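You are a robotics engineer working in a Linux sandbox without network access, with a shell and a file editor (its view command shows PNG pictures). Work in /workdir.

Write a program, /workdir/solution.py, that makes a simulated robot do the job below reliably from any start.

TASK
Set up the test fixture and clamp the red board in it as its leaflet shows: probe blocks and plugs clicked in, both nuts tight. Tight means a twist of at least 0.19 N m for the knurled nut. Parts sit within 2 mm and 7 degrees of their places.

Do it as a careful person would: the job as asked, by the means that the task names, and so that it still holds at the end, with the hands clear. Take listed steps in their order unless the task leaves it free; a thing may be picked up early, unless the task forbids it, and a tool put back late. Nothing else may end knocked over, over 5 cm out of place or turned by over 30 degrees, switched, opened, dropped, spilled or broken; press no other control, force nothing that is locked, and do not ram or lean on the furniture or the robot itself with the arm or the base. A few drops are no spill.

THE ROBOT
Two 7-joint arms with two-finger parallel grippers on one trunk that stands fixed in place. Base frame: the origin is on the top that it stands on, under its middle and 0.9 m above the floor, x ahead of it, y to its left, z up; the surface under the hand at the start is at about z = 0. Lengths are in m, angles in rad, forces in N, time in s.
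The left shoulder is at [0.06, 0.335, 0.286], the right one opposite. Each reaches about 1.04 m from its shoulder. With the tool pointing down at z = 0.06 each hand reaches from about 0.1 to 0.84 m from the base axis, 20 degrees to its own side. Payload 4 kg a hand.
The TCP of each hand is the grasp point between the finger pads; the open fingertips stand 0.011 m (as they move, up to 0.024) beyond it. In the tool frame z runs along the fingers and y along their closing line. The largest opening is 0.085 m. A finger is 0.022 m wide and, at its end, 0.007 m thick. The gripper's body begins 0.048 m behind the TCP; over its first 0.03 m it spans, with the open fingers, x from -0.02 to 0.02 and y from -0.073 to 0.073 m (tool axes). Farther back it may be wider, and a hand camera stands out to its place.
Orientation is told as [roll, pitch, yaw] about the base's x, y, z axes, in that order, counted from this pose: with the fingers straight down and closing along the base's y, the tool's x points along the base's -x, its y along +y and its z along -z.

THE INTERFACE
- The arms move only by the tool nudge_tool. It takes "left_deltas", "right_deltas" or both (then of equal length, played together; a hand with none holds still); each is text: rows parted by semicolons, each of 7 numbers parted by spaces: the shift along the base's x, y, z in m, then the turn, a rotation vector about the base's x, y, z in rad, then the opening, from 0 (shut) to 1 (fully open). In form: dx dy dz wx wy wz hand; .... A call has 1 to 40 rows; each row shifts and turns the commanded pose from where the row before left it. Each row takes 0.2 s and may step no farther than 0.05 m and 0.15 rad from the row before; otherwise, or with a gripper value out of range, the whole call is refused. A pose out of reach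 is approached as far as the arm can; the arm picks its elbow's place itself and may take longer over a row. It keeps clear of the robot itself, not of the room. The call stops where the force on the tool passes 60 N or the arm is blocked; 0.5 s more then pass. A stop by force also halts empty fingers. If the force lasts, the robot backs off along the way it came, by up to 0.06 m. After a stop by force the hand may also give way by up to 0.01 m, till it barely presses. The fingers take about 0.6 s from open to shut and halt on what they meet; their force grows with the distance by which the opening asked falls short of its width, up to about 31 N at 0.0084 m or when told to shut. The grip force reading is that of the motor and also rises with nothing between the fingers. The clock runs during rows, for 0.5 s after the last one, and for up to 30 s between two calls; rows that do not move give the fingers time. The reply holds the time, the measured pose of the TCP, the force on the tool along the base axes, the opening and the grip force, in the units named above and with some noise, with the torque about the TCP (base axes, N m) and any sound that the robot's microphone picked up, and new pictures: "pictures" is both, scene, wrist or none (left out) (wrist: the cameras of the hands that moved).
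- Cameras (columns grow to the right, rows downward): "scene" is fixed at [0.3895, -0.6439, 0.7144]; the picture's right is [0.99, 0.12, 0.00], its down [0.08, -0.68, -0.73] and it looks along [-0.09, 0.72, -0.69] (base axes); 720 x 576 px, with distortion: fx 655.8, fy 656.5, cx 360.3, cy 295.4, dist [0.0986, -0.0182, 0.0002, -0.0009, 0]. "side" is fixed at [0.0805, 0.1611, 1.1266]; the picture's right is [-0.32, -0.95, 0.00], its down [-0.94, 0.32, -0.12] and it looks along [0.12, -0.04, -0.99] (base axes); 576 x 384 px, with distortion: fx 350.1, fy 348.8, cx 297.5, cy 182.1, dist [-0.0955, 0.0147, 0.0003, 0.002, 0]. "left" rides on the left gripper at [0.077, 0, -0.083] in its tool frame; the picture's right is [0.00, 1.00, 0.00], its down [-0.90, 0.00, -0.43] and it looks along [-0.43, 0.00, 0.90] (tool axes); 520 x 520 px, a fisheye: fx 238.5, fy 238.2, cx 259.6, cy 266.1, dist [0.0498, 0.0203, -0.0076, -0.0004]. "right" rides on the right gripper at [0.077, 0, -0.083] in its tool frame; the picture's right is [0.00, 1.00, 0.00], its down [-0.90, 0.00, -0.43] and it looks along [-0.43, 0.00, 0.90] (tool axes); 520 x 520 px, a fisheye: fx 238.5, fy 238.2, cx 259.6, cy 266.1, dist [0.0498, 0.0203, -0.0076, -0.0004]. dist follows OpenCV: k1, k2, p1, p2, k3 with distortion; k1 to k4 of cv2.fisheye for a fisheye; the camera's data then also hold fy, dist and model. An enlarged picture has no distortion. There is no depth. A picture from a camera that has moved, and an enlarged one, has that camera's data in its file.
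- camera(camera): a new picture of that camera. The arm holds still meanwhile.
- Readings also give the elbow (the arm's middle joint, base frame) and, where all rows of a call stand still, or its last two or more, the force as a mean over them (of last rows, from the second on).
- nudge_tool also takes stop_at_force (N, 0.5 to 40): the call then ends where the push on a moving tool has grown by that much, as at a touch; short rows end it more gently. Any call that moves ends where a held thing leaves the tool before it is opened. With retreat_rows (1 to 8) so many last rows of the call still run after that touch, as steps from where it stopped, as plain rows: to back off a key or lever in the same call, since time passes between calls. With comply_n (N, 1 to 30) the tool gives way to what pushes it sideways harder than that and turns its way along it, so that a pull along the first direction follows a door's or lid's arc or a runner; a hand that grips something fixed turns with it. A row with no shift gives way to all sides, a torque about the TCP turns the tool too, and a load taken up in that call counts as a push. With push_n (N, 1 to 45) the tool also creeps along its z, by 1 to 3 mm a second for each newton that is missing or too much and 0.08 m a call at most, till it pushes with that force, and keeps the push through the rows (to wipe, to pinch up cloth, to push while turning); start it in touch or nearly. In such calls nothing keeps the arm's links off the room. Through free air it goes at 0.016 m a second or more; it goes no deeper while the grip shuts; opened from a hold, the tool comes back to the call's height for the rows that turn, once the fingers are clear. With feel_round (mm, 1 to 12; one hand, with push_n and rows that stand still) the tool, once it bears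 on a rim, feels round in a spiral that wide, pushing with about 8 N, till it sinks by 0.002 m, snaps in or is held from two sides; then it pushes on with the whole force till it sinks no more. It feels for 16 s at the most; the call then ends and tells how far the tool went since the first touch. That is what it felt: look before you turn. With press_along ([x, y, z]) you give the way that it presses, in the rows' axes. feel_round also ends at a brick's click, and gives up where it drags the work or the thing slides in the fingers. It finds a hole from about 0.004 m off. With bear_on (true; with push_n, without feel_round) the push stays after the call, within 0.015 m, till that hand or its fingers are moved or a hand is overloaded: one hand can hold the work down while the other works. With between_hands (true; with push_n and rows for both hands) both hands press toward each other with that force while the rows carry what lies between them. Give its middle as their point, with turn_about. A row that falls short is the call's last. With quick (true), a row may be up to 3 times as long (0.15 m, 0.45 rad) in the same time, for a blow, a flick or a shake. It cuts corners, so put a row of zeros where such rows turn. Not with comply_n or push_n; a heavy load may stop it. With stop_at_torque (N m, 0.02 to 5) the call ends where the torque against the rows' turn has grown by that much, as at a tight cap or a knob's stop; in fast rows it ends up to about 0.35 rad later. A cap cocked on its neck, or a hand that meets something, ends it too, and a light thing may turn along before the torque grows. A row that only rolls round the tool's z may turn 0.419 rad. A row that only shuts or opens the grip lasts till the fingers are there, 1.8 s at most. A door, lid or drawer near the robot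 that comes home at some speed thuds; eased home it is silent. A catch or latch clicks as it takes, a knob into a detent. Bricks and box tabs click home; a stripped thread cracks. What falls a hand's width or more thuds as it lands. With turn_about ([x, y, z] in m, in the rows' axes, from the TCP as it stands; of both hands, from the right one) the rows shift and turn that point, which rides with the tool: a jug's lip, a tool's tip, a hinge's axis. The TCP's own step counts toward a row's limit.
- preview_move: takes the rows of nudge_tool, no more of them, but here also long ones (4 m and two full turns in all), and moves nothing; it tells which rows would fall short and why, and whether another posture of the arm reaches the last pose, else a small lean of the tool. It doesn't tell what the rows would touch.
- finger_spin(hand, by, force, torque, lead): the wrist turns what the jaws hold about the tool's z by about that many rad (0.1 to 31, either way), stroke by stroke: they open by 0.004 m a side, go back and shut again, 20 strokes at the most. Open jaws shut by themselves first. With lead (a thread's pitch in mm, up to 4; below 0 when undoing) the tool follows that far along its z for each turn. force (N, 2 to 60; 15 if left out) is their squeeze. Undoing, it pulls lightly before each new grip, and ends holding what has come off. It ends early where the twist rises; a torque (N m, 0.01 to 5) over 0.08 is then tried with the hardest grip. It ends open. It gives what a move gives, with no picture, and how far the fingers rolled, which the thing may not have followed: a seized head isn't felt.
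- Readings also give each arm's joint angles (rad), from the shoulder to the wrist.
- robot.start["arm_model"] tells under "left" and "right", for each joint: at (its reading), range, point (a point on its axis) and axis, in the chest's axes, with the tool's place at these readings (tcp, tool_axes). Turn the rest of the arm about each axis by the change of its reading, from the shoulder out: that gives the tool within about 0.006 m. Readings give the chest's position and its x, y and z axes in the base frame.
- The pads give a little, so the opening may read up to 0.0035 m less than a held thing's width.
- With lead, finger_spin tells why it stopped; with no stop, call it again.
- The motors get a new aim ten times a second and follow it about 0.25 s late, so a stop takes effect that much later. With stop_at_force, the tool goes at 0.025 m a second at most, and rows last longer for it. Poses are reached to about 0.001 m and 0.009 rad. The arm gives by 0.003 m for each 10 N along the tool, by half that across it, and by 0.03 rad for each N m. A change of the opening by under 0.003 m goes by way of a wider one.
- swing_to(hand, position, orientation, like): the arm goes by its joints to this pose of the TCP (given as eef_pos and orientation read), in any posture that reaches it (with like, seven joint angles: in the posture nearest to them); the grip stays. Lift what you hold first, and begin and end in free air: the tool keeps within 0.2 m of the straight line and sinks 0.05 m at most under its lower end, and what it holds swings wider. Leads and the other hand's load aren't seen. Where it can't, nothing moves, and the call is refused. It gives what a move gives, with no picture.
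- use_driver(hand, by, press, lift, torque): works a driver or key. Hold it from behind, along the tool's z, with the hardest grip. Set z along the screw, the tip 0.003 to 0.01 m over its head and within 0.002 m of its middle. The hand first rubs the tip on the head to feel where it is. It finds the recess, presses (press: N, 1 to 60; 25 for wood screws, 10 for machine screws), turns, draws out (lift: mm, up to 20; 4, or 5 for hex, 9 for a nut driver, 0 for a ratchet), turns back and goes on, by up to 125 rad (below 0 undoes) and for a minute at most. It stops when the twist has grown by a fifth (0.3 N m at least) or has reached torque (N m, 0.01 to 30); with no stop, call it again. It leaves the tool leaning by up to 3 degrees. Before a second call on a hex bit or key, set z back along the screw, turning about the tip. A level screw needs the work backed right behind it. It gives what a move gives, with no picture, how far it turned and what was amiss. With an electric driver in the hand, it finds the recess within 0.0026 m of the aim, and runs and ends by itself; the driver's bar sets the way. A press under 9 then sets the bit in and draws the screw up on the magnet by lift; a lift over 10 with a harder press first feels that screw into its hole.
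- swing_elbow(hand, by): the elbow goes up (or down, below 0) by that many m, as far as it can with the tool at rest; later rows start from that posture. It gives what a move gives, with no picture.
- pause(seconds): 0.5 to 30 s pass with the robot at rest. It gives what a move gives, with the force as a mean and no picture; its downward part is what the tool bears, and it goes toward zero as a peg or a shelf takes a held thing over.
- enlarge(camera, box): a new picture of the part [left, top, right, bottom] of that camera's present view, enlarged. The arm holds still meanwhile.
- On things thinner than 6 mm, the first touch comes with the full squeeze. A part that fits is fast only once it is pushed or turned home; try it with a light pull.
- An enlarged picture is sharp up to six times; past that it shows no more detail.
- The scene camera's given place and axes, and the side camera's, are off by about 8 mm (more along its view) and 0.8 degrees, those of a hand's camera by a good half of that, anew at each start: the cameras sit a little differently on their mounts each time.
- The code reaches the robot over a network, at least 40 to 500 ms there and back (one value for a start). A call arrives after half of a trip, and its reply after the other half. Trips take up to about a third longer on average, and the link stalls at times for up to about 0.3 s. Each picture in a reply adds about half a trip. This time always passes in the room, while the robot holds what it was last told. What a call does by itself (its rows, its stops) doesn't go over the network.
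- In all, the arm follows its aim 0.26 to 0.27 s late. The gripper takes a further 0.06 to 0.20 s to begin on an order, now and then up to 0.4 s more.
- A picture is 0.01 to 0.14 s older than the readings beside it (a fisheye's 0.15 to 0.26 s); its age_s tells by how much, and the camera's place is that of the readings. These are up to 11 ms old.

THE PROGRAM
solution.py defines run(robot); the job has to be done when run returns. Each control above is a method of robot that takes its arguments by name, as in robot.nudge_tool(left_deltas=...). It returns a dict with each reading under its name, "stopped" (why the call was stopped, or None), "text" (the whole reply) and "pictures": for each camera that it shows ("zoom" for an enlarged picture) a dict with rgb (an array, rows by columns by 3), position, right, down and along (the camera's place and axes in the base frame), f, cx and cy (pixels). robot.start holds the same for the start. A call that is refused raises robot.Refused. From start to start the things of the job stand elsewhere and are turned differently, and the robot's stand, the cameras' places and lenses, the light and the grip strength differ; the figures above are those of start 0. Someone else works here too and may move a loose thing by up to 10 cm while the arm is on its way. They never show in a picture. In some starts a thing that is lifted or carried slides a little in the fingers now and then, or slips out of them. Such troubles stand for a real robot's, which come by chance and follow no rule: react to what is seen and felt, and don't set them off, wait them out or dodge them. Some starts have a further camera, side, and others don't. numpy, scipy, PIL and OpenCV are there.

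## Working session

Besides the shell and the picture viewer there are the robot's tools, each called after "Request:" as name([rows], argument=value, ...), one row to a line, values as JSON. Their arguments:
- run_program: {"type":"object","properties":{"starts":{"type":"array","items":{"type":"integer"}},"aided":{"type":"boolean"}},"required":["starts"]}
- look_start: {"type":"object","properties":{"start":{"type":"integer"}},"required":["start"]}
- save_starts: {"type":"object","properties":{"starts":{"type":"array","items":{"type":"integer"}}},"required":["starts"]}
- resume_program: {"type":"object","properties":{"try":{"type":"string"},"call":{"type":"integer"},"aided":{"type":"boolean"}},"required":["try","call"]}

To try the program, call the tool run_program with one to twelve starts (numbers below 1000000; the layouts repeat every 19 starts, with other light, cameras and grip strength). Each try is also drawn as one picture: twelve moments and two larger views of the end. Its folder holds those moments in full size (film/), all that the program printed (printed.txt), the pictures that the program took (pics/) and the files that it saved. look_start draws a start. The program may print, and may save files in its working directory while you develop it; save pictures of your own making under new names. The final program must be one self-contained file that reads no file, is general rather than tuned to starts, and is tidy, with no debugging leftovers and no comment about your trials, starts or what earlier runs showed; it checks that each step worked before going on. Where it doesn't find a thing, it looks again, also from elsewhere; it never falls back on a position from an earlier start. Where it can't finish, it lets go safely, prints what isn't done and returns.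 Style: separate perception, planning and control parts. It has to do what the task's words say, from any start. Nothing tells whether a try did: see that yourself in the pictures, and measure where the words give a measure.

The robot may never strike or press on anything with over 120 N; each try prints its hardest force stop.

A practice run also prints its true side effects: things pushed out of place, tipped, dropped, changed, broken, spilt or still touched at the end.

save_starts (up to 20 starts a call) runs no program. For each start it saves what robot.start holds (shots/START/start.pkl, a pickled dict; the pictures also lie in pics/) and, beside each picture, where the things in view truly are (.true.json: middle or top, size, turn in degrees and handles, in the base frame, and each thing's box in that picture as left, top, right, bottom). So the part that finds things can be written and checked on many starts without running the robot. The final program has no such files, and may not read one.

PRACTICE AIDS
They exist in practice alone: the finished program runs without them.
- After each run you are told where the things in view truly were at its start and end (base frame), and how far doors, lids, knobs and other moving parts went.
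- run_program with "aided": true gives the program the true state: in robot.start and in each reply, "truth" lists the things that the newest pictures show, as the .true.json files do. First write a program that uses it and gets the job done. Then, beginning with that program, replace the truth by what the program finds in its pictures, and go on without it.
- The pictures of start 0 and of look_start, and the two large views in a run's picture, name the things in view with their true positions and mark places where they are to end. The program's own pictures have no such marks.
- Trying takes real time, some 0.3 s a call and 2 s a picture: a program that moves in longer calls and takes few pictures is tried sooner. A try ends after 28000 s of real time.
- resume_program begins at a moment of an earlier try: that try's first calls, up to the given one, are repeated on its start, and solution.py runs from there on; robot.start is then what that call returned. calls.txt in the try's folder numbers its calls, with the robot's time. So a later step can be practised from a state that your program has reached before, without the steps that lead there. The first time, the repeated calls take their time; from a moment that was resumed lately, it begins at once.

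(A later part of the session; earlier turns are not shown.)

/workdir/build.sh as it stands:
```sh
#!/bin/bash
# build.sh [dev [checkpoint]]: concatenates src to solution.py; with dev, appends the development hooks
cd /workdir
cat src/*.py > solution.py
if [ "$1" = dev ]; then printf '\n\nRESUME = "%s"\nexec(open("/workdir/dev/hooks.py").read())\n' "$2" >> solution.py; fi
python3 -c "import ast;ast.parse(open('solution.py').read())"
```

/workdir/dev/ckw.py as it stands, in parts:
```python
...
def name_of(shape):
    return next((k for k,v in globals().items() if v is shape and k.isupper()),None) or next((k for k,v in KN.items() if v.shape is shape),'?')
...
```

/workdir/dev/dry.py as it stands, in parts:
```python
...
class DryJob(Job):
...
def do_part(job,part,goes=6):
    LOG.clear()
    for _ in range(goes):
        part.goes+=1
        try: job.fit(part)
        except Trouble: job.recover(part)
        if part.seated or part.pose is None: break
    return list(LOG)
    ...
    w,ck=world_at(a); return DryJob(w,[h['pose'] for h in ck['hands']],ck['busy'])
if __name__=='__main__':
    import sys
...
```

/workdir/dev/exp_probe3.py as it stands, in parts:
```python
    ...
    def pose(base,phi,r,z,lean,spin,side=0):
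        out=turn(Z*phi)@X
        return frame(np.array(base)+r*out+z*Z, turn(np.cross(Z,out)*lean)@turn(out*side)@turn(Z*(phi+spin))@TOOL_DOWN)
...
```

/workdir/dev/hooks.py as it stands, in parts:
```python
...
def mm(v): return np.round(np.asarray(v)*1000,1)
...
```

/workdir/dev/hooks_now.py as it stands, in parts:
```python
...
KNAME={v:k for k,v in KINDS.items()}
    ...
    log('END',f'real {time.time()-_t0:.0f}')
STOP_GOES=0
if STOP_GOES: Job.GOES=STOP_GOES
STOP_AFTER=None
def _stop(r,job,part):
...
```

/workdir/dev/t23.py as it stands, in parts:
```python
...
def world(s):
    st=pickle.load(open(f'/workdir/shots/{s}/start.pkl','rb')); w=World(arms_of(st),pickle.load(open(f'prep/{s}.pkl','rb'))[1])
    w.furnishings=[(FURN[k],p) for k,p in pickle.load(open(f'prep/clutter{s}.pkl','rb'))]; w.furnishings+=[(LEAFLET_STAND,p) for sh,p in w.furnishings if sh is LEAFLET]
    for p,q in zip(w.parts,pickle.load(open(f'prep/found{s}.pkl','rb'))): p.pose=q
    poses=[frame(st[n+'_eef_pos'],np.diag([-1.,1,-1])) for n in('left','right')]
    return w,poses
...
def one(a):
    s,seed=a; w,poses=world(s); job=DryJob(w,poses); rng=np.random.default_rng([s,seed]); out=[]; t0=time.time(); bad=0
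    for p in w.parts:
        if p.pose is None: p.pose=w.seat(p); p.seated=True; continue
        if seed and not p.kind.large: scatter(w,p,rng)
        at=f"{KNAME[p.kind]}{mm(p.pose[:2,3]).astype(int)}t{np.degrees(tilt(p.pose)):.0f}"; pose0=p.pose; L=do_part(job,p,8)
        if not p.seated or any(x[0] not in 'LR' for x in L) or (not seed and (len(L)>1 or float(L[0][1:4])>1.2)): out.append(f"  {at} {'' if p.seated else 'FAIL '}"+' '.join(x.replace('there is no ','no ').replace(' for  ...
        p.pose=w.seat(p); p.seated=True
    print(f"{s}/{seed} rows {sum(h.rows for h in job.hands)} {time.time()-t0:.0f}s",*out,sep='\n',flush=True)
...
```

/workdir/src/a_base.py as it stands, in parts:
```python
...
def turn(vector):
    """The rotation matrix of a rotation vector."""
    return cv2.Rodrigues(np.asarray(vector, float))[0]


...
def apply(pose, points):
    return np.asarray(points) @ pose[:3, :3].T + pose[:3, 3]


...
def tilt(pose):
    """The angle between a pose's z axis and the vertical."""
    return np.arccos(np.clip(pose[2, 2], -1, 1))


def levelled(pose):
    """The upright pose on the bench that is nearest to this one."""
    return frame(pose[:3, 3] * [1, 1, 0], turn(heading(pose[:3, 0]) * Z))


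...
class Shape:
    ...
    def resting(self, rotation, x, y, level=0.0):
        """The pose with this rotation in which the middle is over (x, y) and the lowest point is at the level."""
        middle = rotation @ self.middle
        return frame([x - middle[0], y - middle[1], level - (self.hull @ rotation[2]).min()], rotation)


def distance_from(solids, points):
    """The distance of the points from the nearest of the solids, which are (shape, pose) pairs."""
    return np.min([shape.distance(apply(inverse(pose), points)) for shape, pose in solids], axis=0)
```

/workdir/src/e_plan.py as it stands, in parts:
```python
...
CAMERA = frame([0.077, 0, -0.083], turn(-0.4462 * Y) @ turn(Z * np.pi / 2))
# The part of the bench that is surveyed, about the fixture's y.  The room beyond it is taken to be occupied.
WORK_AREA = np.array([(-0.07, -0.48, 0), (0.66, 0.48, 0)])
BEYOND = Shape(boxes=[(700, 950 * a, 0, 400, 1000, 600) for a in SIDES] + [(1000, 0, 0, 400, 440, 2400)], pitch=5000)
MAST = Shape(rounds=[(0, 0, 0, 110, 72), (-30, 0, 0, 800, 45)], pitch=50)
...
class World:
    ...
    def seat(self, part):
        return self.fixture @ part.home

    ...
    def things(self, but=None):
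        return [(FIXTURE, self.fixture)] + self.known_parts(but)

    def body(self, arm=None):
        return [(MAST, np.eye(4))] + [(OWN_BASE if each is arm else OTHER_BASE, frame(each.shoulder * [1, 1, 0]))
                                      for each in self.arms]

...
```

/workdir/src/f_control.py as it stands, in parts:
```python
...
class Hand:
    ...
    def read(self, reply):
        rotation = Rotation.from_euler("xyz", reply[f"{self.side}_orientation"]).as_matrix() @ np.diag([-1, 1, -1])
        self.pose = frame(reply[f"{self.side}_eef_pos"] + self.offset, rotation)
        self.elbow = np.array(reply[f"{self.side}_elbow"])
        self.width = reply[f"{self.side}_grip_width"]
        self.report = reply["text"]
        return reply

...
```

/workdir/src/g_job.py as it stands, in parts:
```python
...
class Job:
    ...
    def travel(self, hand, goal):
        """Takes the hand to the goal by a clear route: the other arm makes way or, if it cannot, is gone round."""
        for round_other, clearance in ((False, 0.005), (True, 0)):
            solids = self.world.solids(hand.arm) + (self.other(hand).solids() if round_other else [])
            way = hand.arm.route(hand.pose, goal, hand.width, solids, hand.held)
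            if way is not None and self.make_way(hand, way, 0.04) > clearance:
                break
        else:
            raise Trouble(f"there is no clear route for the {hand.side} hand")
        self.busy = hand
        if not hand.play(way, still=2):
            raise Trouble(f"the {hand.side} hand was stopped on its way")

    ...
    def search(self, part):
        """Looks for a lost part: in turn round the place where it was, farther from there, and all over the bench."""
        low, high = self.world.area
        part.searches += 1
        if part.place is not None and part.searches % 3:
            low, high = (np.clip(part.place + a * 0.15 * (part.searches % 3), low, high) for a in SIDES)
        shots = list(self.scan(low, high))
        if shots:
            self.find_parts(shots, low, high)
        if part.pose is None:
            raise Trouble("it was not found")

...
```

Request:
run_program(starts=[236,229,249,235,238,227,225,232,255,224])

```text
start 236: the program ran to its end; ended at 1147 s after 481 calls; force stops 0; side effects: none; picture: runs/037_start236/film.png
truly, at the start (base frame, m): test fixture middle [0.362, 0.13, 0.047], turned -90.0 degrees; locating pin middle [0.53, 0.25, 0.016], turned 111.0 degrees; support post middle [0.13, 0.354, 0.012], turned 8.0 degrees; stop sleeve middle [0.315, 0.465, 0.02], turned -41.0 degrees; locating pin middle [0.538, 0.434, 0.016], turned -88.0 degrees; support post middle [0.354, 0.405, 0.016], turned -110.0 degrees; stop sleeve middle [0.507, 0.103, 0.02], turned 30.0 degrees; sensor board middle [0.183, 0.168, 0.007], turned -27.0 degrees; pressure plate middle [0.411, -0.184, 0.026], turned -111.0 degrees; probe block middle [0.52, 0.315, 0.012], turned -71.0 degrees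; probe block middle [0.1, 0.396, 0.012], turned -165.0 degrees; probe block middle [0.484, 0.256, 0.012], turned 90.0 degrees; probe block middle [0.076, 0.194, 0.012], turned -109.0 degrees; knurled nut middle [0.499, 0.176, 0.008], turned 2.0 degrees; knurled nut middle [0.415, 0.336, 0.02], turned 1.0 degrees; coding plug middle [0.482, -0.019, 0.016], turned 125.0 degrees
truly, at the end (base frame, m): test fixture middle [0.362, 0.13, 0.047], turned -90.0 degrees; locating pin middle [0.412, 0.074, 0.043], turned 81.0 degrees; support post middle [0.348, 0.074, 0.039], turned -36.0 degrees; stop sleeve middle [0.38, 0.222, 0.056], turned -90.0 degrees; locating pin middle [0.348, 0.186, 0.043], turned -132.0 degrees; support post middle [0.412, 0.186, 0.039], turned 174.0 degrees; stop sleeve middle [0.38, 0.038, 0.056], turned 18.0 degrees; sensor board middle [0.379, 0.13, 0.059], turned -90.0 degrees; pressure plate middle [0.38, 0.131, 0.08], turned -90.0 degrees; probe block middle [0.399, 0.154, 0.04], turned -90.0 degrees; probe block middle [0.399, 0.106, 0.04], turned 90.0 degrees; probe block middle [0.361, 0.154, 0.04], turned 90.0 degrees; probe block middle [0.361, 0.106, 0.04], turned -90.0 degrees; knurled nut middle [0.38, 0.038, 0.091], turned -23.0 degrees; knurled nut middle [0.38, 0.222, 0.091], turned -122.0 degrees; coding plug middle [0.296, 0.164, 0.044], turned 91.0 degrees
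Done: the board is clamped in the fixture.

start 229: the program ran to its end; ended at 1005 s after 441 calls; force stops 0; side effects: none; picture: runs/037_start229/film.png
truly, at the start (base frame, m): test fixture middle [0.309, 0.199, 0.047], turned -95.0 degrees; locating pin middle [0.144, 0.298, 0.016], turned -96.0 degrees; support post middle [0.136, 0.488, 0.012], turned 79.0 degrees; stop sleeve middle [0.175, 0.254, 0.02], turned -143.0 degrees; locating pin middle [0.442, 0.23, 0.016], turned -118.0 degrees; support post middle [0.194, 0.528, 0.012], turned 176.0 degrees; stop sleeve middle [0.462, 0.19, 0.02], turned 46.0 degrees; sensor board middle [0.265, -0.008, 0.02], turned -90.0 degrees; pressure plate middle [0.511, -0.049, 0.026], turned -179.0 degrees; probe block middle [0.407, 0.554, 0.012], turned 171.0 degrees; probe block middle [0.52, 0.41, 0.012], turned 167.0 degrees; probe block middle [0.13, 0.371, 0.012], turned -148.0 degrees; probe block middle [0.498, 0.48, 0.012], turned 44.0 degrees; knurled nut middle [0.351, 0.354, 0.008], turned 47.0 degrees; knurled nut middle [0.23, 0.347, 0.008], turned 8.0 degrees; coding plug middle [0.125, 0.109, 0.016], turned -148.0 degrees
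truly, at the end (base frame, m): test fixture middle [0.309, 0.2, 0.047], turned -95.0 degrees; locating pin middle [0.353, 0.139, 0.043], turned -11.0 degrees; support post middle [0.363, 0.251, 0.039], turned 47.0 degrees; stop sleeve middle [0.334, 0.29, 0.056], turned -162.0 degrees; locating pin middle [0.3, 0.257, 0.043], turned -137.0 degrees; support post middle [0.29, 0.145, 0.039], turned 127.0 degrees; stop sleeve middle [0.319, 0.107, 0.056], turned 55.0 degrees; sensor board middle [0.327, 0.198, 0.059], turned -95.0 degrees; pressure plate middle [0.326, 0.198, 0.08], turned -95.0 degrees; probe block middle [0.348, 0.22, 0.04], turned 85.0 degrees; probe block middle [0.344, 0.173, 0.04], turned 86.0 degrees; probe block middle [0.31, 0.224, 0.04], turned -95.0 degrees; probe block middle [0.306, 0.176, 0.04], turned -95.0 degrees; knurled nut middle [0.334, 0.29, 0.091], turned -2.0 degrees; knurled nut middle [0.319, 0.106, 0.091], turned -44.0 degrees; coding plug middle [0.246, 0.239, 0.044], turned -95.0 degrees
Done: the board is clamped in the fixture.

start 249: the program ran to its end; ended at 972 s after 389 calls; force stops 0; side effects: none; picture: runs/037_start249/film.png
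truly, at the start (base frame, m): test fixture middle [0.362, 0.13, 0.047], turned -90.0 degrees; locating pin middle [0.504, 0.161, 0.016], turned 56.0 degrees; support post middle [0.118, 0.378, 0.012], turned -153.0 degrees; stop sleeve middle [0.178, 0.349, 0.02], turned -22.0 degrees; locating pin middle [0.379, 0.486, 0.016], turned 55.0 degrees; support post middle [0.118, 0.228, 0.012], turned -49.0 degrees; stop sleeve middle [0.519, 0.355, 0.02], turned 39.0 degrees; sensor board middle [0.148, 0.034, 0.007], turned 173.0 degrees; pressure plate middle [0.587, -0.19, 0.026], turned -177.0 degrees; probe block middle [0.505, 0.245, 0.012], turned 163.0 degrees; probe block middle [0.115, 0.178, 0.012], turned -50.0 degrees; probe block middle [0.515, 0.302, 0.012], turned 127.0 degrees; probe block middle [0.158, 0.262, 0.012], turned 90.0 degrees; knurled nut middle [0.449, 0.462, 0.008], turned -169.0 degrees; knurled nut middle [0.169, 0.167, 0.008], turned -41.0 degrees; coding plug middle [0.159, -0.045, 0.016], turned -163.0 degrees
truly, at the end (base frame, m): test fixture middle [0.362, 0.13, 0.047], turned -90.0 degrees; locating pin middle [0.349, 0.186, 0.043], turned 71.0 degrees; support post middle [0.347, 0.074, 0.039], turned 12.0 degrees; stop sleeve middle [0.379, 0.037, 0.056], turned -67.0 degrees; locating pin middle [0.412, 0.073, 0.043], turned -7.0 degrees; support post middle [0.413, 0.186, 0.039], turned -80.0 degrees; stop sleeve middle [0.38, 0.221, 0.056], turned 53.0 degrees; sensor board middle [0.38, 0.13, 0.059], turned -91.0 degrees; pressure plate middle [0.38, 0.13, 0.08], turned -90.0 degrees; probe block middle [0.399, 0.154, 0.04], turned 90.0 degrees; probe block middle [0.399, 0.106, 0.04], turned -90.0 degrees;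 probe block middle [0.361, 0.154, 0.04], turned 89.0 degrees; probe block middle [0.361, 0.106, 0.04], turned 90.0 degrees; knurled nut middle [0.38, 0.038, 0.091], turned 104.0 degrees; knurled nut middle [0.38, 0.222, 0.091], turned -82.0 degrees; coding plug middle [0.296, 0.165, 0.045], turned -90.0 degrees
Done: the board is clamped in the fixture.

start 235: the program ran to its end; ended at 1019 s after 395 calls; force stops 0; side effects: none; picture: runs/037_start235/film.png
truly, at the start (base frame, m): test fixture middle [0.312, 0.08, 0.047], turned -90.0 degrees; locating pin middle [0.431, 0.125, 0.016], turned 160.0 degrees; support post middle [0.462, 0.247, 0.012], turned 63.0 degrees; stop sleeve middle [0.455, 0.337, 0.02], turned -77.0 degrees; locating pin middle [-0.002, 0.195, 0.016], turned 131.0 degrees; support post middle [0.432, -0.058, 0.012], turned -138.0 degrees; stop sleeve middle [0.095, -0.073, 0.02], turned 103.0 degrees; sensor board middle [0.134, 0.153, 0.007], turned 99.0 degrees; pressure plate middle [0.43, -0.251, 0.026], turned 4.0 degrees; probe block middle [0.451, 0.389, 0.012], turned 76.0 degrees; probe block middle [0.43, 0.203, 0.012], turned -46.0 degrees; probe block middle [0.396, 0.414, 0.012], turned -168.0 degrees; probe block middle [0.17, 0.285, 0.012], turned 104.0 degrees; knurled nut middle [0.146, 0.371, 0.008], turned -100.0 degrees; knurled nut middle [0.122, 0.276, 0.008], turned -80.0 degrees; coding plug middle [0.405, -0.104, 0.016], turned 97.0 degrees
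truly, at the end (base frame, m): test fixture middle [0.312, 0.08, 0.047], turned -90.0 degrees; locating pin middle [0.362, 0.024, 0.043], turned 163.0 degrees; support post middle [0.298, 0.024, 0.039], turned 63.0 degrees; stop sleeve middle [0.33, -0.012, 0.056], turned -77.0 degrees; locating pin middle [0.298, 0.136, 0.043], turned 103.0 degrees; support post middle [0.362, 0.136, 0.039], turned -123.0 degrees; stop sleeve middle [0.33, 0.172, 0.056], turned 118.0 degrees; sensor board middle [0.33, 0.08, 0.059], turned -91.0 degrees; pressure plate middle [0.33, 0.08, 0.08], turned 90.0 degrees; probe block middle [0.349, 0.104, 0.04], turned 90.0 degrees; probe block middle [0.349, 0.056, 0.04], turned -90.0 degrees; probe block middle [0.311, 0.104, 0.04], turned 90.0 degrees; probe block middle [0.311, 0.056, 0.04], turned 89.0 degrees; knurled nut middle [0.33, -0.012, 0.091], turned 177.0 degrees; knurled nut middle [0.33, 0.172, 0.091], turned -123.0 degrees; coding plug middle [0.246, 0.114, 0.044], turned 90.0 degrees
Done: the board is clamped in the fixture.

start 238: the program ran to its end; ended at 1031 s after 407 calls; force stops 0; side effects: none; picture: runs/037_start238/film.png
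truly, at the start (base frame, m): test fixture middle [0.328, 0.454, 0.047], turned -90.0 degrees; locating pin middle [0.1, 0.571, 0.016], turned -128.0 degrees; support post middle [0.115, 0.531, 0.012], turned 159.0 degrees; stop sleeve middle [0.466, 0.647, 0.02], turned 95.0 degrees; locating pin middle [0.05, 0.685, 0.016], turned -166.0 degrees; support post middle [0.39, 0.771, 0.012], turned -133.0 degrees; stop sleeve middle [0.013, 0.564, 0.02], turned -29.0 degrees; sensor board middle [0.16, 0.192, 0.02], turned 79.0 degrees; pressure plate middle [0.324, 0.193, 0.026], turned -85.0 degrees; probe block middle [0.077, 0.745, 0.012], turned 162.0 degrees; probe block middle [0.443, 0.698, 0.012], turned -158.0 degrees; probe block middle [0.168, 0.428, 0.012], turned 156.0 degrees; probe block middle [-0.004, 0.614, 0.012], turned -115.0 degrees; knurled nut middle [0.403, 0.602, 0.008], turned -19.0 degrees; knurled nut middle [0.195, 0.757, 0.008], turned -50.0 degrees; coding plug middle [0.149, 0.306, 0.016], turned -93.0 degrees
truly, at the end (base frame, m): test fixture middle [0.328, 0.454, 0.047], turned -90.0 degrees; locating pin middle [0.314, 0.51, 0.043], turned 143.0 degrees; stop sleeve middle [0.347, 0.545, 0.056], turned 96.0 degrees; locating pin middle [0.378, 0.397, 0.043], turned 119.0 degrees; stop sleeve middle [0.346, 0.362, 0.056], turned -120.0 degrees; sensor board middle [0.346, 0.453, 0.059], turned -90.0 degrees; pressure plate middle [0.347, 0.453, 0.08], turned -90.0 degrees; probe block middle [0.365, 0.477, 0.04], turned 90.0 degrees; probe block middle [0.365, 0.429, 0.04], turned 90.0 degrees; probe block middle [0.327, 0.478, 0.04], turned 90.0 degrees; probe block middle [0.327, 0.43, 0.04], turned -90.0 degrees;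 knurled nut middle [0.346, 0.361, 0.091], turned -76.0 degrees; knurled nut middle [0.347, 0.545, 0.091], turned -118.0 degrees; coding plug middle [0.263, 0.488, 0.044], turned -90.0 degrees; loopback plug middle [0.262, 0.42, 0.044], turned 90.0 degrees; test fixture leaflet middle [0.548, 0.324, 0.133], turned -84.0 degrees
Done: the board is clamped in the fixture.

start 227: the program ran to its end; ended at 1073 s after 411 calls; force stops 0; side effects: none; picture: runs/037_start227/film.png
truly, at the start (base frame, m): test fixture middle [0.262, 0.43, 0.047], turned -90.0 degrees; locating pin middle [0.352, 0.782, 0.016], turned 98.0 degrees; support post middle [0.155, 0.772, 0.012], turned 72.0 degrees; stop sleeve middle [0.099, 0.749, 0.02], turned 158.0 degrees; locating pin middle [0.221, 0.767, 0.016], turned -57.0 degrees; support post middle [0.252, 0.261, 0.012], turned 53.0 degrees; stop sleeve middle [0.037, 0.645, 0.02], turned -61.0 degrees; sensor board middle [0.068, 0.477, 0.007], turned 173.0 degrees; pressure plate middle [0.323, 0.111, 0.026], turned -84.0 degrees; probe block middle [0.047, 0.706, 0.012], turned -113.0 degrees; probe block middle [0.375, 0.437, 0.012], turned 109.0 degrees; probe block middle [0.089, 0.682, 0.012], turned 95.0 degrees; probe block middle [0.118, 0.613, 0.012], turned 110.0 degrees; knurled nut middle [0.304, 0.682, 0.021], turned -177.0 degrees; knurled nut middle [0.275, 0.783, 0.008], turned 160.0 degrees; coding plug middle [0.231, 0.017, 0.016], turned 89.0 degrees
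truly, at the end (base frame, m): test fixture middle [0.262, 0.43, 0.047], turned -90.0 degrees; locating pin middle [0.312, 0.374, 0.043], turned 69.0 degrees; support post middle [0.312, 0.486, 0.039], turned 29.0 degrees; stop sleeve middle [0.28, 0.522, 0.056], turned 111.0 degrees; locating pin middle [0.248, 0.486, 0.043], turned -102.0 degrees; support post middle [0.248, 0.374, 0.039], turned 83.0 degrees; stop sleeve middle [0.28, 0.338, 0.056], turned -150.0 degrees; sensor board middle [0.28, 0.43, 0.059], turned -90.0 degrees; pressure plate middle [0.28, 0.43, 0.08], turned 90.0 degrees; probe block middle [0.299, 0.454, 0.04], turned -90.0 degrees; probe block middle [0.299, 0.406, 0.04], turned -90.0 degrees; probe block middle [0.261, 0.454, 0.04], turned 90.0 degrees; probe block middle [0.261, 0.406, 0.04], turned 89.0 degrees; knurled nut middle [0.28, 0.522, 0.091], turned 141.0 degrees; knurled nut middle [0.28, 0.338, 0.091], turned 73.0 degrees; coding plug middle [0.196, 0.464, 0.044], turned -91.0 degrees
Done: the board is clamped in the fixture.

start 225: the program ran to its end; ended at 904 s after 878 calls; force stops 0; side effects: none; picture: runs/037_start225/film.png
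truly, at the start (base frame, m): test fixture middle [0.29, 0.192, 0.047], turned 92.0 degrees; locating pin middle [0.451, 0.263, 0.016], turned 33.0 degrees; support post middle [0.297, 0.335, 0.012], turned -74.0 degrees; stop sleeve middle [0.219, 0.367, 0.02], turned 95.0 degrees; locating pin middle [0.54, 0.511, 0.016], turned 129.0 degrees; support post middle [0.401, 0.345, 0.012], turned 104.0 degrees; stop sleeve middle [0.371, 0.58, 0.02], turned 123.0 degrees; sensor board middle [0.15, -0.128, 0.02], turned 89.0 degrees; pressure plate middle [0.497, -0.077, 0.026], turned -15.0 degrees; probe block middle [0.428, 0.307, 0.012], turned 139.0 degrees; probe block middle [0.133, 0.445, 0.012], turned 172.0 degrees; probe block middle [0.445, 0.142, 0.012], turned 34.0 degrees; probe block middle [0.585, 0.511, 0.012], turned 38.0 degrees; knurled nut middle [0.202, 0.428, 0.008], turned 4.0 degrees; knurled nut middle [0.359, 0.396, 0.021], turned 134.0 degrees; coding plug middle [0.466, 0.094, 0.016], turned 96.0 degrees
truly, at the end (base frame, m): test fixture middle [0.29, 0.192, 0.047], turned 93.0 degrees; locating pin middle [0.451, 0.263, 0.016], turned 33.0 degrees; support post middle [0.297, 0.335, 0.012], turned -74.0 degrees; stop sleeve middle [0.219, 0.367, 0.02], turned 95.0 degrees; locating pin middle [0.54, 0.511, 0.016], turned 129.0 degrees; support post middle [0.401, 0.345, 0.012], turned 104.0 degrees; stop sleeve middle [0.371, 0.58, 0.02], turned 123.0 degrees; sensor board middle [0.15, -0.128, 0.02], turned 89.0 degrees; pressure plate middle [0.497, -0.077, 0.026], turned -15.0 degrees; probe block middle [0.254, 0.166, 0.04], turned 93.0 degrees; probe block middle [0.252, 0.214, 0.04], turned 93.0 degrees; probe block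 middle [0.292, 0.168, 0.04], turned 93.0 degrees; probe block middle [0.679, 0.503, 0.012], turned 38.0 degrees; knurled nut middle [0.202, 0.428, 0.008], turned 4.0 degrees; knurled nut middle [0.359, 0.396, 0.021], turned 134.0 degrees; coding plug middle [0.466, 0.094, 0.016], turned 96.0 degrees
Stopped (orange probe block: it was not found).
Not done: orange probe block, front locating pin, back locating pin, back support post, front support post, red board, left stop sleeve, right stop sleeve, pressure plate, left knurled nut, right knurled nut, purple plug, white plug.

start 232: the program ran to its end; ended at 1084 s after 392 calls; force stops 0; side effects: none; picture: runs/037_start232/film.png
truly, at the start (base frame, m): test fixture middle [0.362, 0.13, 0.047], turned -90.0 degrees; locating pin middle [0.552, 0.444, 0.016], turned 101.0 degrees; support post middle [0.23, 0.191, 0.012], turned -48.0 degrees; stop sleeve middle [0.281, 0.453, 0.02], turned 20.0 degrees; locating pin middle [0.568, 0.331, 0.016], turned 96.0 degrees; support post middle [0.482, 0.08, 0.012], turned 113.0 degrees; stop sleeve middle [0.355, -0.034, 0.02], turned 53.0 degrees; sensor board middle [0.16, -0.015, 0.007], turned -97.0 degrees; pressure plate middle [0.476, -0.12, 0.026], turned 81.0 degrees; probe block middle [0.187, 0.437, 0.012], turned 90.0 degrees; probe block middle [0.523, 0.343, 0.012], turned 95.0 degrees; probe block middle [0.201, 0.281, 0.012], turned -121.0 degrees; probe block middle [0.092, 0.186, 0.012], turned 87.0 degrees; knurled nut middle [0.447, 0.365, 0.021], turned 60.0 degrees; knurled nut middle [0.188, 0.102, 0.008], turned -32.0 degrees; coding plug middle [0.168, -0.156, 0.016], turned -35.0 degrees
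truly, at the end (base frame, m): test fixture middle [0.362, 0.13, 0.047], turned -90.0 degrees; locating pin middle [0.348, 0.186, 0.043], turned 56.0 degrees; support post middle [0.348, 0.074, 0.039], turned -62.0 degrees; stop sleeve middle [0.379, 0.038, 0.056], turned -57.0 degrees; locating pin middle [0.412, 0.074, 0.043], turned 66.0 degrees; support post middle [0.411, 0.186, 0.039], turned 129.0 degrees; stop sleeve middle [0.379, 0.222, 0.056], turned 71.0 degrees; sensor board middle [0.38, 0.13, 0.059], turned -90.0 degrees; pressure plate middle [0.38, 0.13, 0.08], turned 90.0 degrees; probe block middle [0.399, 0.154, 0.04], turned 90.0 degrees; probe block middle [0.399, 0.106, 0.04], turned 90.0 degrees; probe block middle [0.361, 0.154, 0.04], turned -90.0 degrees; probe block middle [0.361, 0.106, 0.04], turned 90.0 degrees; knurled nut middle [0.38, 0.222, 0.091], turned 2.0 degrees; knurled nut middle [0.38, 0.038, 0.091], turned -98.0 degrees; coding plug middle [0.296, 0.164, 0.044], turned 90.0 degrees
Done: the board is clamped in the fixture.

start 255: the program ran to its end; ended at 1149 s after 454 calls; force stops 0; side effects: none; picture: runs/037_start255/film.png
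truly, at the start (base frame, m): test fixture middle [0.362, 0.13, 0.047], turned -90.0 degrees; locating pin middle [0.53, 0.25, 0.016], turned 111.0 degrees; support post middle [0.13, 0.354, 0.012], turned 8.0 degrees; stop sleeve middle [0.315, 0.465, 0.02], turned -41.0 degrees; locating pin middle [0.538, 0.434, 0.016], turned -88.0 degrees; support post middle [0.354, 0.405, 0.016], turned -110.0 degrees; stop sleeve middle [0.507, 0.103, 0.02], turned 30.0 degrees; sensor board middle [0.183, 0.168, 0.007], turned -27.0 degrees; pressure plate middle [0.411, -0.184, 0.026], turned -111.0 degrees; probe block middle [0.52, 0.315, 0.012], turned -71.0 degrees; probe block middle [0.1, 0.396, 0.012], turned -165.0 degrees; probe block middle [0.484, 0.256, 0.012], turned 90.0 degrees; probe block middle [0.076, 0.194, 0.012], turned -109.0 degrees; knurled nut middle [0.499, 0.176, 0.008], turned 2.0 degrees; knurled nut middle [0.415, 0.336, 0.02], turned 1.0 degrees; coding plug middle [0.482, -0.019, 0.016], turned 125.0 degrees
truly, at the end (base frame, m): test fixture middle [0.362, 0.13, 0.047], turned -90.0 degrees; locating pin middle [0.348, 0.186, 0.043], turned 137.0 degrees; support post middle [0.348, 0.074, 0.039], turned -171.0 degrees; stop sleeve middle [0.38, 0.222, 0.056], turned -94.0 degrees; locating pin middle [0.412, 0.074, 0.043], turned -125.0 degrees; support post middle [0.412, 0.186, 0.039], turned 176.0 degrees; stop sleeve middle [0.38, 0.038, 0.056], turned 16.0 degrees; sensor board middle [0.38, 0.13, 0.059], turned -90.0 degrees; pressure plate middle [0.38, 0.13, 0.08], turned -90.0 degrees; probe block middle [0.399, 0.154, 0.04], turned -90.0 degrees; probe block middle [0.399, 0.106, 0.04], turned -90.0 degrees; probe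 block middle [0.361, 0.154, 0.04], turned 90.0 degrees; probe block middle [0.361, 0.106, 0.04], turned -90.0 degrees; knurled nut middle [0.38, 0.222, 0.091], turned -30.0 degrees; knurled nut middle [0.38, 0.038, 0.091], turned -144.0 degrees; coding plug middle [0.296, 0.164, 0.044], turned 90.0 degrees
Done: the board is clamped in the fixture.

start 224: the program ran to its end; ended at 1165 s after 484 calls; force stops 0; side effects: none; picture: runs/037_start224/film.png
truly, at the start (base frame, m): test fixture middle [0.362, 0.13, 0.047], turned -90.0 degrees; locating pin middle [0.19, 0.266, 0.016], turned -93.0 degrees; support post middle [0.483, 0.21, 0.012], turned 151.0 degrees; stop sleeve middle [0.491, 0.089, 0.02], turned 24.0 degrees; locating pin middle [0.515, 0.333, 0.016], turned -23.0 degrees; support post middle [0.139, 0.14, 0.012], turned -172.0 degrees; stop sleeve middle [0.472, 0.465, 0.02], turned -163.0 degrees; sensor board middle [0.184, 0.019, 0.007], turned -14.0 degrees; pressure plate middle [0.433, -0.114, 0.026], turned 103.0 degrees; probe block middle [0.12, 0.232, 0.012], turned 89.0 degrees; probe block middle [0.212, 0.183, 0.012], turned -21.0 degrees; probe block middle [0.214, 0.11, 0.012], turned -118.0 degrees; probe block middle [0.35, 0.457, 0.012], turned -135.0 degrees; knurled nut middle [0.175, 0.381, 0.008], turned -51.0 degrees; knurled nut middle [0.263, 0.417, 0.021], turned -138.0 degrees; coding plug middle [0.069, -0.069, 0.016], turned -171.0 degrees
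truly, at the end (base frame, m): test fixture middle [0.362, 0.13, 0.047], turned -90.0 degrees; locating pin middle [0.412, 0.074, 0.043], turned -123.0 degrees; support post middle [0.412, 0.186, 0.039], turned 150.0 degrees; stop sleeve middle [0.38, 0.222, 0.056], turned 37.0 degrees; locating pin middle [0.349, 0.186, 0.043], turned -54.0 degrees; stop sleeve middle [0.38, 0.038, 0.056], turned 135.0 degrees; sensor board middle [0.381, 0.131, 0.059], turned -90.0 degrees; pressure plate middle [0.38, 0.13, 0.08], turned 90.0 degrees; probe block middle [0.399, 0.154, 0.04], turned 90.0 degrees; probe block middle [0.399, 0.106, 0.04], turned -90.0 degrees; probe block middle [0.361, 0.154, 0.04], turned -90.0 degrees; knurled nut middle [0.38, 0.038, 0.091], turned -114.0 degrees; knurled nut middle [0.38, 0.222, 0.091], turned 121.0 degrees; coding plug middle [0.296, 0.164, 0.044], turned -90.0 degrees; loopback plug middle [0.296, 0.097, 0.045], turned -90.0 degrees; tooling plate middle [0.362, 0.347, 0.007], turned -90.0 degrees
Done: the board is clamped in the fixture.
```

```bash
cd /workdir; pkill -f "sleep 10"; sort -n /tmp/mem.txt | tail -1; python3 dev/show.py '037_start225' 'PLAN|TROUBLE|NOTE|confirm' | cut -c1-150 | sed -n 1,22p; python3 dev/show.py '037_start2[345]*' odd | cut -c1-150 | grep -v "STAGE\|again"; python3 dev/show.py '037_start22[479]' odd | cut -c1-150| grep -v "STAGE\|again"; ls runs/037_start225 | grep ck | sort -V | head -9 | tr '\n' ' '
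```

```text
2688
== 037_start225
[69 44s] NOTE black-sleeve:0.31 n 17 lost []
[90 106s] PLAN red probe block L seat 0.54 lean 9 9 w 15.8 short 0 real 328
[95 117s] confirm v001 0.82 [-0.1 0.3 0] [0 0 0.5] at [428.3 308.1 11.6] tilt 0
[108 135s] PLAN yellow probe block L seat 2.02 lean 36 36 w 29.7 short 0 real 377
[112 144s] confirm v006 0.67 [-0.8 -1.7 0] [0 0 -0.5] at [132.7 445. 11.6] tilt 0
[124 164s] PLAN blue probe block L seat 0.4 lean 0 0 w 15.8 short 0 real 425
[128 169s] confirm v011 0.88 [-0.4 -0.2 0] [0. 0 0.3] at [444.4 142.4 11.6] tilt 0
[140 186s] PLAN orange probe block L seat 0.82 lean 9 9 w 29.7 short 0 real 462
[144 193s] confirm v016 0.0 [-0.7 -1.4 0] [0 0 0.5] at [584.6 510.9 11.6] tilt 0
[144 193s] TROUBLE it is not where it was
[163 219s] NOTE n 0 lost ['orange probe block']
[163 219s] TROUBLE it was not found
[187 235s] NOTE n 0 lost ['orange probe block']
[187 235s] TROUBLE it was not found
[244 278s] NOTE n 0 lost ['orange probe block']
[244 278s] TROUBLE it was not found
[262 297s] NOTE n 0 lost ['orange probe block']
[262 297s] TROUBLE it was not found
[290 318s] NOTE n 0 lost ['orange probe block']
[290 318s] TROUBLE it was not found
[346 356s] NOTE n 0 lost ['orange probe block']
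== 037_start232
[392 1083s] END real 2351
== 037_start235
[395 1018s] END real 2211
== 037_start236
[109 155s] TROUBLE it is not where it was
[179 272s] r 12 [365. 105.8 84.6] F [-0.2, -0.5, -0.4] w 0.0 row 12 (right hand): the held thing left the tool
[179 272s] TROUBLE the right hand was stopped on its way
[303 482s] r 4 [143. 353.3 71.3] F [-0.2, -0.3, 0.3] w 0.0206 right hand out of reach, approached as far as the arm can: row 2 (row 2: the arm would m
[481 1147s] END real 2401
== 037_start238
[295 480s] TROUBLE the fingers missed it
[407 1031s] END real 2296
== 037_start249
[248 376s] TROUBLE it does not sit between the fingers as it should
[389 972s] END real 2154
== 037_start255
[218 345s] r 5 [143. 350.7 96.5] F [0.4, -0.3, -0.2] w 0.0216 right hand out of reach, approached as far as the arm can: row 3 (row 3: the arm would m
[218 345s] TROUBLE the right hand was stopped on its way
[219 346s] r 5 [142.6 350.8 101.9] F [0.7, 0.2, -0.3] w 0.0216 right hand out of reach, approached as far as the arm can: row 1 (row 1: the arm would 
[244 406s] TROUBLE the fingers missed it
[454 1149s] END real 2499
== 037_start224
[96 136s] TROUBLE the fingers missed it
[333 578s] TROUBLE it is not where it was
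[351 604s] TROUBLE it was not found
[484 1165s] END real 2210
== 037_start227
[141 197s] TROUBLE its catch does not hold
[168 240s] TROUBLE its catch does not hold
[411 1072s] END real 2370
== 037_start229
[441 1004s] END real 2103
ck90.pkl ck108.pkl ck124.pkl ck140.pkl ck145.pkl ck163.pkl ck187.pkl ck244.pkl ck262.pkl 
```

View /workdir/runs/037_start225/film.png

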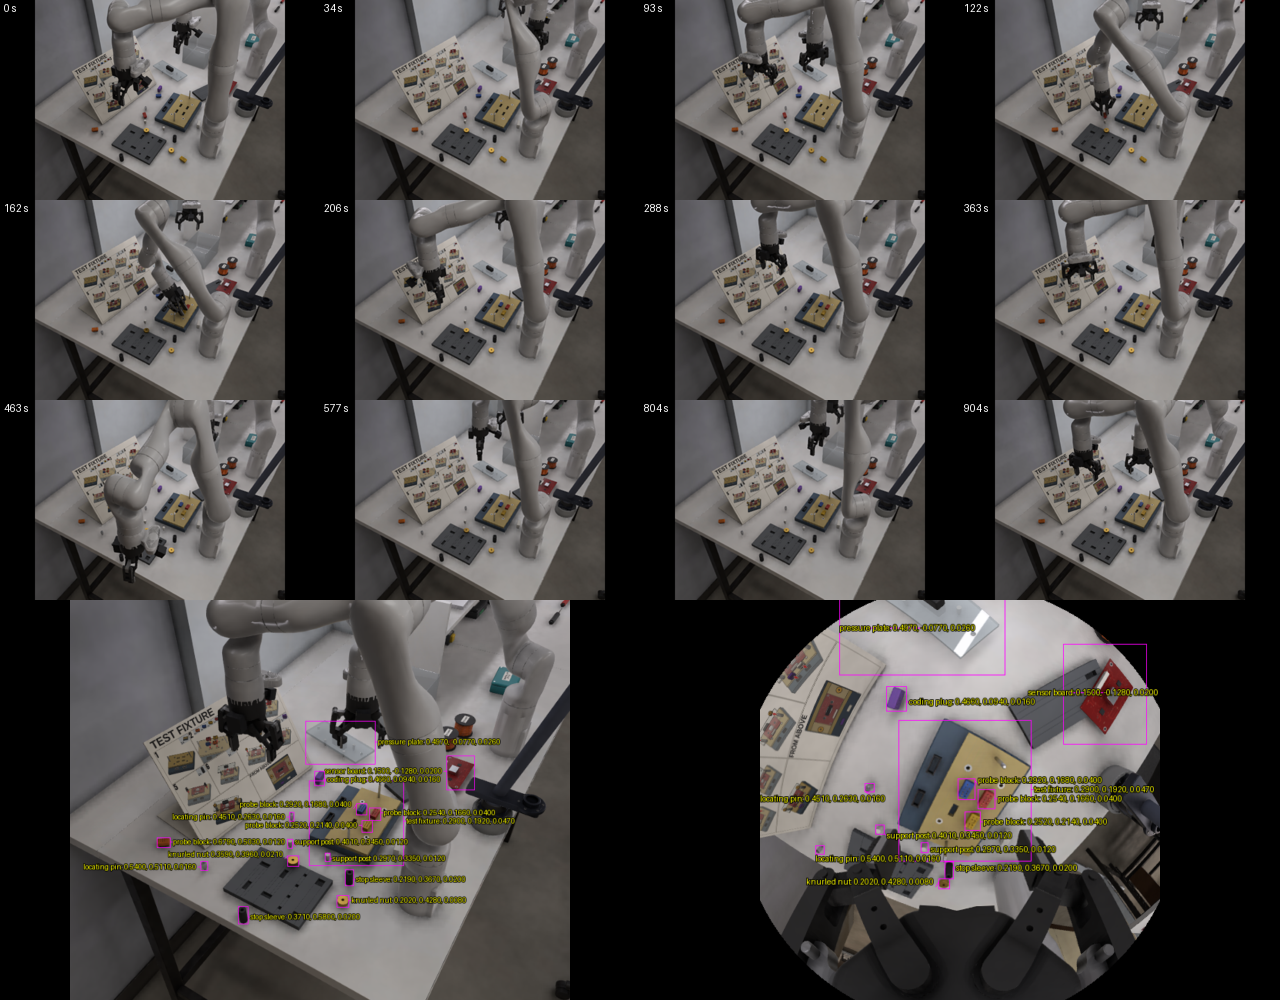

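```bash
cd /workdir; python3 dev/show.py '037_start255' 212 262 -j | cut -c1-260; python3 dev/show.py '037_start238' 286 304 | cut -c1-200; python3 dev/show.py '037_start224' 88 104 | cut -c1-200; python3 dev/show.py '037_start249' 238 256 | cut -c1-200
```

```text
== 037_start255
[214 333s] fixture v035 0.81 23 [0 0.3 0] [0 0 0.]
[214 333s] seated? v036 0.84 67 [0.1 -0.7 0] [0. 0.1 0]
[214 333s] SEATED back support post
[214 333s] PLAN front support post R seat 2.27 lean 18 18 w 12.0 short 0 real 942
[218 345s] r 5 [143. 350.7 96.5] F [0.4, -0.3, -0.2] w 0.0216 [1.333, 1.237, 0.091, 0.435, -0.377, 1.583, -1.22] right hand out of reach, approached as far as the arm can: row 3 (row 3: the arm would meet the robot's body; short by 0.009 m and 0.0 rad)
[218 345s] TROUBLE the right hand was stopped on its way
[219 346s] r 5 [142.6 350.8 101.9] F [0.7, 0.2, -0.3] w 0.0216 [1.333, 1.234, 0.091, 0.426, -0.377, 1.593, -1.223] right hand out of reach, approached as far as the arm can: row 1 (row 1: the arm would meet the robot's body; short by 0.01 m and 0.0 rad)
[219 346s] PLAN front support post L seat 2.56 lean 36 36 w 12.0 short 0 real 958
[224 358s] confirm v037 0.78 [0.3 -0.6 0] [0 0 0.] at [130.1 353.6 12.3] tilt 0
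[227 364s] took w 11.7 of 12.0 [0.3 0 0.4]
[229 371s] fixture v038 0.48 412 [1.4 -0.3 0] [0 0 -0.3]
[230 371s] held v039 0.62 71 [-0.9 0.6 0.9] [0.1 0.7 0]
[233 384s] l 5 push10 f3 [332. 68.9 64.6] F [-0.7, 0.1, 1.2] w 0.0117 [1.049, 0.705, -0.323, 2.225, 1.33, 0.897, 0.274] went: [-0.0017, -0.0001, 0.0] | row 5 (left hand): SANK
[233 384s] drive True heights [11.8 2.9 -0.2] moved [-0.7 -0.2 -12.] [-0.4 -1.4 1.5]
[236 387s] fixture v040 0.56 223 [0.2 0.2 -0.1] [0. 0 0.2]
[236 387s] seated? v041 0.71 67 [-0.9 -0.3 0] [0.1 0 0]
[236 387s] SEATED front support post
[236 387s] PLAN red board R seat 0.24 lean 0 0 w 20.5 short 0 real 1033
[241 400s] confirm v042 0.64 [0.3 1. 0] [0 0 -0.2] at [183.6 169.1 7.1] tilt 0
[244 406s] TROUBLE the fingers missed it
== 037_start238
[288 467s] fixture v059 0.68 295 [-0.3 0.3 0] [0 0 -0.1]
[288 467s] seated? v060 0.56 242 [0.1 0.3 -0.1] [-0.3 -0.1 0.4]
[288 467s] SEATED pressure plate
[288 467s] PLAN left knurled nut L seat 0.07 lean 0 0 w 26.0 short 0 real 1248
[292 476s] confirm v061 0.83 [0.4 -0.1 0] [0 0 -0.] at [195.2 755.8 7.6] tilt 0
[295 480s] TROUBLE the fingers missed it
== 037_start224
[88 118s] calib [(([0.6, 4. , 0]), ([3.2, -1. , -0.5]))] [0.6 -0.2 0] [0. 0 0.1] n 5
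[88 118s] PLAN red probe block R seat 0.91 lean 9 9 w 29.7 short 0 real 345
[93 130s] confirm v001 0.72 [0.5 -0.3 0] [0 0 0.2] at [120.3 231.3 11.6] tilt 0
[96 136s] TROUBLE the fingers missed it
== 037_start249
[238 363s] fixture v044 0.76 345 [0.1 -0.2 0.1] [0 0 0.1]
[238 363s] seated? v045 0.67 295 [0.2 -0.1 0.3] [0.2 -0.2 -0.4]
[238 363s] SEATED red board
[238 363s] PLAN left stop sleeve L seat 0.07 lean 0 0 w 17.8 short 0 real 988
[242 368s] confirm v046 0.81 [0.4 -0.4 0] [0 0 0.] at [519. 355.1 19.9] tilt 0
[245 373s] took w 18.0 of 17.8 [-0.4 0 0]
[247 376s] fixture v047 0.68 242 [-0.1 -0.5 0.1] [0 0 0.1]
[248 376s] held v048 0.56 69 [0.3 0.2 0.1] [-0.1 -0.6 0]
[248 376s] TROUBLE it does not sit between the fingers as it should
[255 389s] PLAN left stop sleeve L seat 0.06 lean 0 0 w 17.8 short 0 real 1027
```

```bash
cd /workdir; for r in 255 238 224; do python3 dev/show.py "037_start$r" 'confirm|missed' | grep -B1 -A1 missed | cut -c1-110; done; python3 - <<'E'
def sub(p,a,b):
    s=open(p).read(); assert s.count(a)==1,(a,s.count(a)); open(p,'w').write(s.replace(a,b))
P='src/e_plan.py'; J='src/g_job.py'
sub(P,'''# The part of the bench that is surveyed, about the fixture's y.  The room beyond it is taken to be occupied.
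WORK_AREA = np.array([(-0.07, -0.48, 0), (0.66, 0.48, 0)])
''','''# The parts of the bench, about the fixture's y, that are surveyed at first and that are searched for a lost part.
# The room beyond them is taken to be occupied.
WORK_AREA, SEARCH_AREA = np.array([[(-0.07, -0.48, 0), (0.66, 0.48, 0)], [(-0.15, -0.6, 0), (0.78, 0.6, 0)]])
''')
sub(J,'''        low, high = self.world.area
        part.searches''','''        low, high = apply(self.world.middle, SEARCH_AREA)
        part.searches''')
E
sed -i "s/STOP_AFTER=None/STOP_AFTER='orange probe block'/; s/STOP_GOES=0/STOP_GOES=5/" dev/hooks_now.py; ./build.sh; head -12 dev/lib.py; cat > dev/t52.py <<'E'
"""is there a plan for each part after it was moved by 6 to 10 cm"""
from dry import *
import t23,sys,dry
from multiprocessing import Pool
def one(a):
    s,seed=a; w,poses=t23.world(s); job=DryJob(w,poses); rng=np.random.default_rng([s,seed]); out=[]; t0=time.time()
    for p in w.parts:
        if p.pose is None: p.pose=w.seat(p); p.seated=True; continue
        for _ in range(200):
            xy=apply(p.pose,p.kind.shape.middle)+turn(rng.uniform(0,6.28)*Z)@X*rng.uniform(.06,.1); pose=p.kind.shape.resting(levelled(p.pose)[:3,:3] if tilt(p.pose)<1 else p.pose[:3,:3],*xy[:2])
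            S=w.body()+w.furnishings+w.things(p); pts=apply(pose,np.vstack([p.kind.shape.hull,p.kind.shape.points])); d,n=min((distance_from([x],pts).min(),name_of(x[0])) for x in S)
            if d>0.005: p.pose=pose; break
        at=f"{KNAME[p.kind]}{mm(p.pose[:2,3]).astype(int)} {n} {d*1000:.0f}"; L=do_part(job,p,5)
        if not p.seated or any(x[0] not in 'LR' for x in L): out.append(f"  {at} {'' if p.seated else 'FAIL '}"+' '.join(x.replace('there is no ','no ').replace(' for the','')[:60] for x in L[:7]))
        p.pose=w.seat(p); p.seated=True
    print(f"{s}/{seed} {time.time()-t0:.0f}s",*out,sep='\n',flush=True)
if __name__=='__main__':
    with Pool(int(sys.argv[2])) as P: P.map(one,[(s,int(sys.argv[1])) for s in range(19)],1)
E
cd dev; (OMP_NUM_THREADS=1 setsid python3 t52.py 1 1 > /tmp/t52_1.txt 2>&1 &); sleep 6; cd ..; ./build.sh dev /workdir/runs/037_start225/ck145.pkl
```

```text
[241 400s] confirm v042 0.64 [0.3 1. 0] [0 0 -0.2] at [183.6 169.1 7.1] tilt 0
[244 406s] TROUBLE the fingers missed it
[270 444s] confirm v043 0.68 [0.2 -0.8 0] [0 0 -0.] at [137.7 223.1 7.1] tilt 0
[292 476s] confirm v061 0.83 [0.4 -0.1 0] [0 0 -0.] at [195.2 755.8 7.6] tilt 0
[295 480s] TROUBLE the fingers missed it
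[317 498s] confirm v062 0.84 [-0.3 -0.1 0] [0 0 0.] at [255.6 770.7 7.6] tilt 0
[93 130s] confirm v001 0.72 [0.5 -0.3 0] [0 0 0.2] at [120.3 231.3 11.6] tilt 0
[96 136s] TROUBLE the fingers missed it
[123 180s] confirm v002 0.92 [0.2 0.2 0] [0 0 -0.2] at [160.7 173.2 11.6] tilt 0
"""loads the src files into one namespace (development only)"""
import glob,sys
sys.path[:0]=['/workdir/dev','/workdir']
for _f in sorted(glob.glob('/workdir/src/*.py')): exec(compile(open(_f).read(),_f,'exec'))
```

Request:
resume_program(try="037_start225", call=145)

```text
start 225: the program ran to its end; ended at 258 s after 36 calls; force stops 0; side effects: none; picture: runs/038_start225/film.png
truly, at the start (base frame, m): test fixture middle [0.29, 0.192, 0.047], turned 92.0 degrees; locating pin middle [0.451, 0.263, 0.016], turned 33.0 degrees; support post middle [0.297, 0.335, 0.012], turned -74.0 degrees; stop sleeve middle [0.219, 0.367, 0.02], turned 95.0 degrees; locating pin middle [0.54, 0.511, 0.016], turned 129.0 degrees; support post middle [0.401, 0.345, 0.012], turned 104.0 degrees; stop sleeve middle [0.371, 0.58, 0.02], turned 123.0 degrees; sensor board middle [0.15, -0.128, 0.02], turned 89.0 degrees; pressure plate middle [0.497, -0.077, 0.026], turned -15.0 degrees; probe block middle [0.428, 0.307, 0.012], turned 139.0 degrees; probe block middle [0.133, 0.445, 0.012], turned 172.0 degrees; probe block middle [0.445, 0.142, 0.012], turned 34.0 degrees; probe block middle [0.585, 0.511, 0.012], turned 38.0 degrees; knurled nut middle [0.202, 0.428, 0.008], turned 4.0 degrees; knurled nut middle [0.359, 0.396, 0.021], turned 134.0 degrees; coding plug middle [0.466, 0.094, 0.016], turned 96.0 degrees
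truly, at the end (base frame, m): test fixture middle [0.29, 0.192, 0.047], turned 93.0 degrees; locating pin middle [0.451, 0.263, 0.016], turned 33.0 degrees; support post middle [0.297, 0.335, 0.012], turned -74.0 degrees; stop sleeve middle [0.219, 0.367, 0.02], turned 95.0 degrees; locating pin middle [0.54, 0.511, 0.016], turned 129.0 degrees; support post middle [0.401, 0.345, 0.012], turned 104.0 degrees; stop sleeve middle [0.371, 0.58, 0.02], turned 123.0 degrees; sensor board middle [0.15, -0.128, 0.02], turned 89.0 degrees; pressure plate middle [0.497, -0.077, 0.026], turned -15.0 degrees; probe block middle [0.254, 0.166, 0.04], turned 93.0 degrees; probe block middle [0.252, 0.214, 0.04], turned 93.0 degrees; probe block middle [0.292, 0.168, 0.04], turned 93.0 degrees; probe block middle [0.29, 0.216, 0.04], turned -87.0 degrees; knurled nut middle [0.202, 0.428, 0.008], turned 4.0 degrees; knurled nut middle [0.359, 0.396, 0.021], turned 134.0 degrees; coding plug middle [0.466, 0.094, 0.016], turned 96.0 degrees
Stopped (front locating pin: it is not seen in its seat).
Not done: front locating pin, back locating pin, back support post, front support post, red board, left stop sleeve, right stop sleeve, pressure plate, left knurled nut, right knurled nut, purple plug, white plug.
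```

```bash
cd /workdir; python3 dev/show.py '038*' 0 999 | cut -c1-160; cat /tmp/t52_1.txt
```

```text
== 038_start225
[161 217s] NOTE orange-block:0.68 n 1 lost []
[161 217s] PLAN orange probe block L seat 1.11 lean 9 9 w 29.7 short 0 real 361
[165 227s] confirm v001 0.83 [0.5 -1.6 -0.3] [-1. -2.2 0.3] at [679.2 503.1 11.3] tilt 2
[168 232s] took w 30.1 of 29.7 [-0.5 0 0.6]
[170 240s] fixture v002 0.67 359 [0.4 0.2 0.2] [0 0 0.2]
[171 240s] held v003 0.74 82 [-0.8 -0.2 0.1] [0.1 0.5 -0.4]
[174 249s] l 5 push25 f3 [296.8 216.2 62.1] F [0.3, 0.5, 1.1] w 0.0301 went: [-0.0025, -0.0001, -0.008] | heard: snap | row 5 (left hand): SANK
[174 249s] drive True heights [11.3 7.2 -1.1] moved [-1.5 -0.4 -12.4] [-0.5 1.1 0.2]
[177 252s] fixture v004 0.66 183 [-0.2 0.2 0] [0 0 0.]
[177 252s] seated? v005 0.86 80 [0.2 -0.1 0] [0. 0 0.]
[177 252s] SEATED orange probe block
[177 252s] TROUBLE front locating pin: it is not seen in its seat
[181 257s] END real 451
bash: line 128: setsid: command not found
```

```bash
cd /workdir/dev; OMP_NUM_THREADS=1 timeout 570 python3 t52.py 1 2 | cut -c1-200
```

```text
0/1 8s
1/1 9s
2/1 9s
3/1 9s
4/1 7s
5/1 8s
6/1 8s
7/1 14s
8/1 8s
10/1 25s
9/1 31s
12/1 9s
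11/1 19s
13/1 11s
  nut[221 334] FIXTURE 44 R0.1/0/0 no clear route right hand R0.1/0/0
15/1 9s
16/1 9s
14/1 26s
  board[452  23] plate 8 FAIL none none no way to grip it
  sleeve[120 274] OTHER_BASE 26 R0.9/27/27 no clear route right hand R0.7/18/18
17/1 9s
18/1 11s
```

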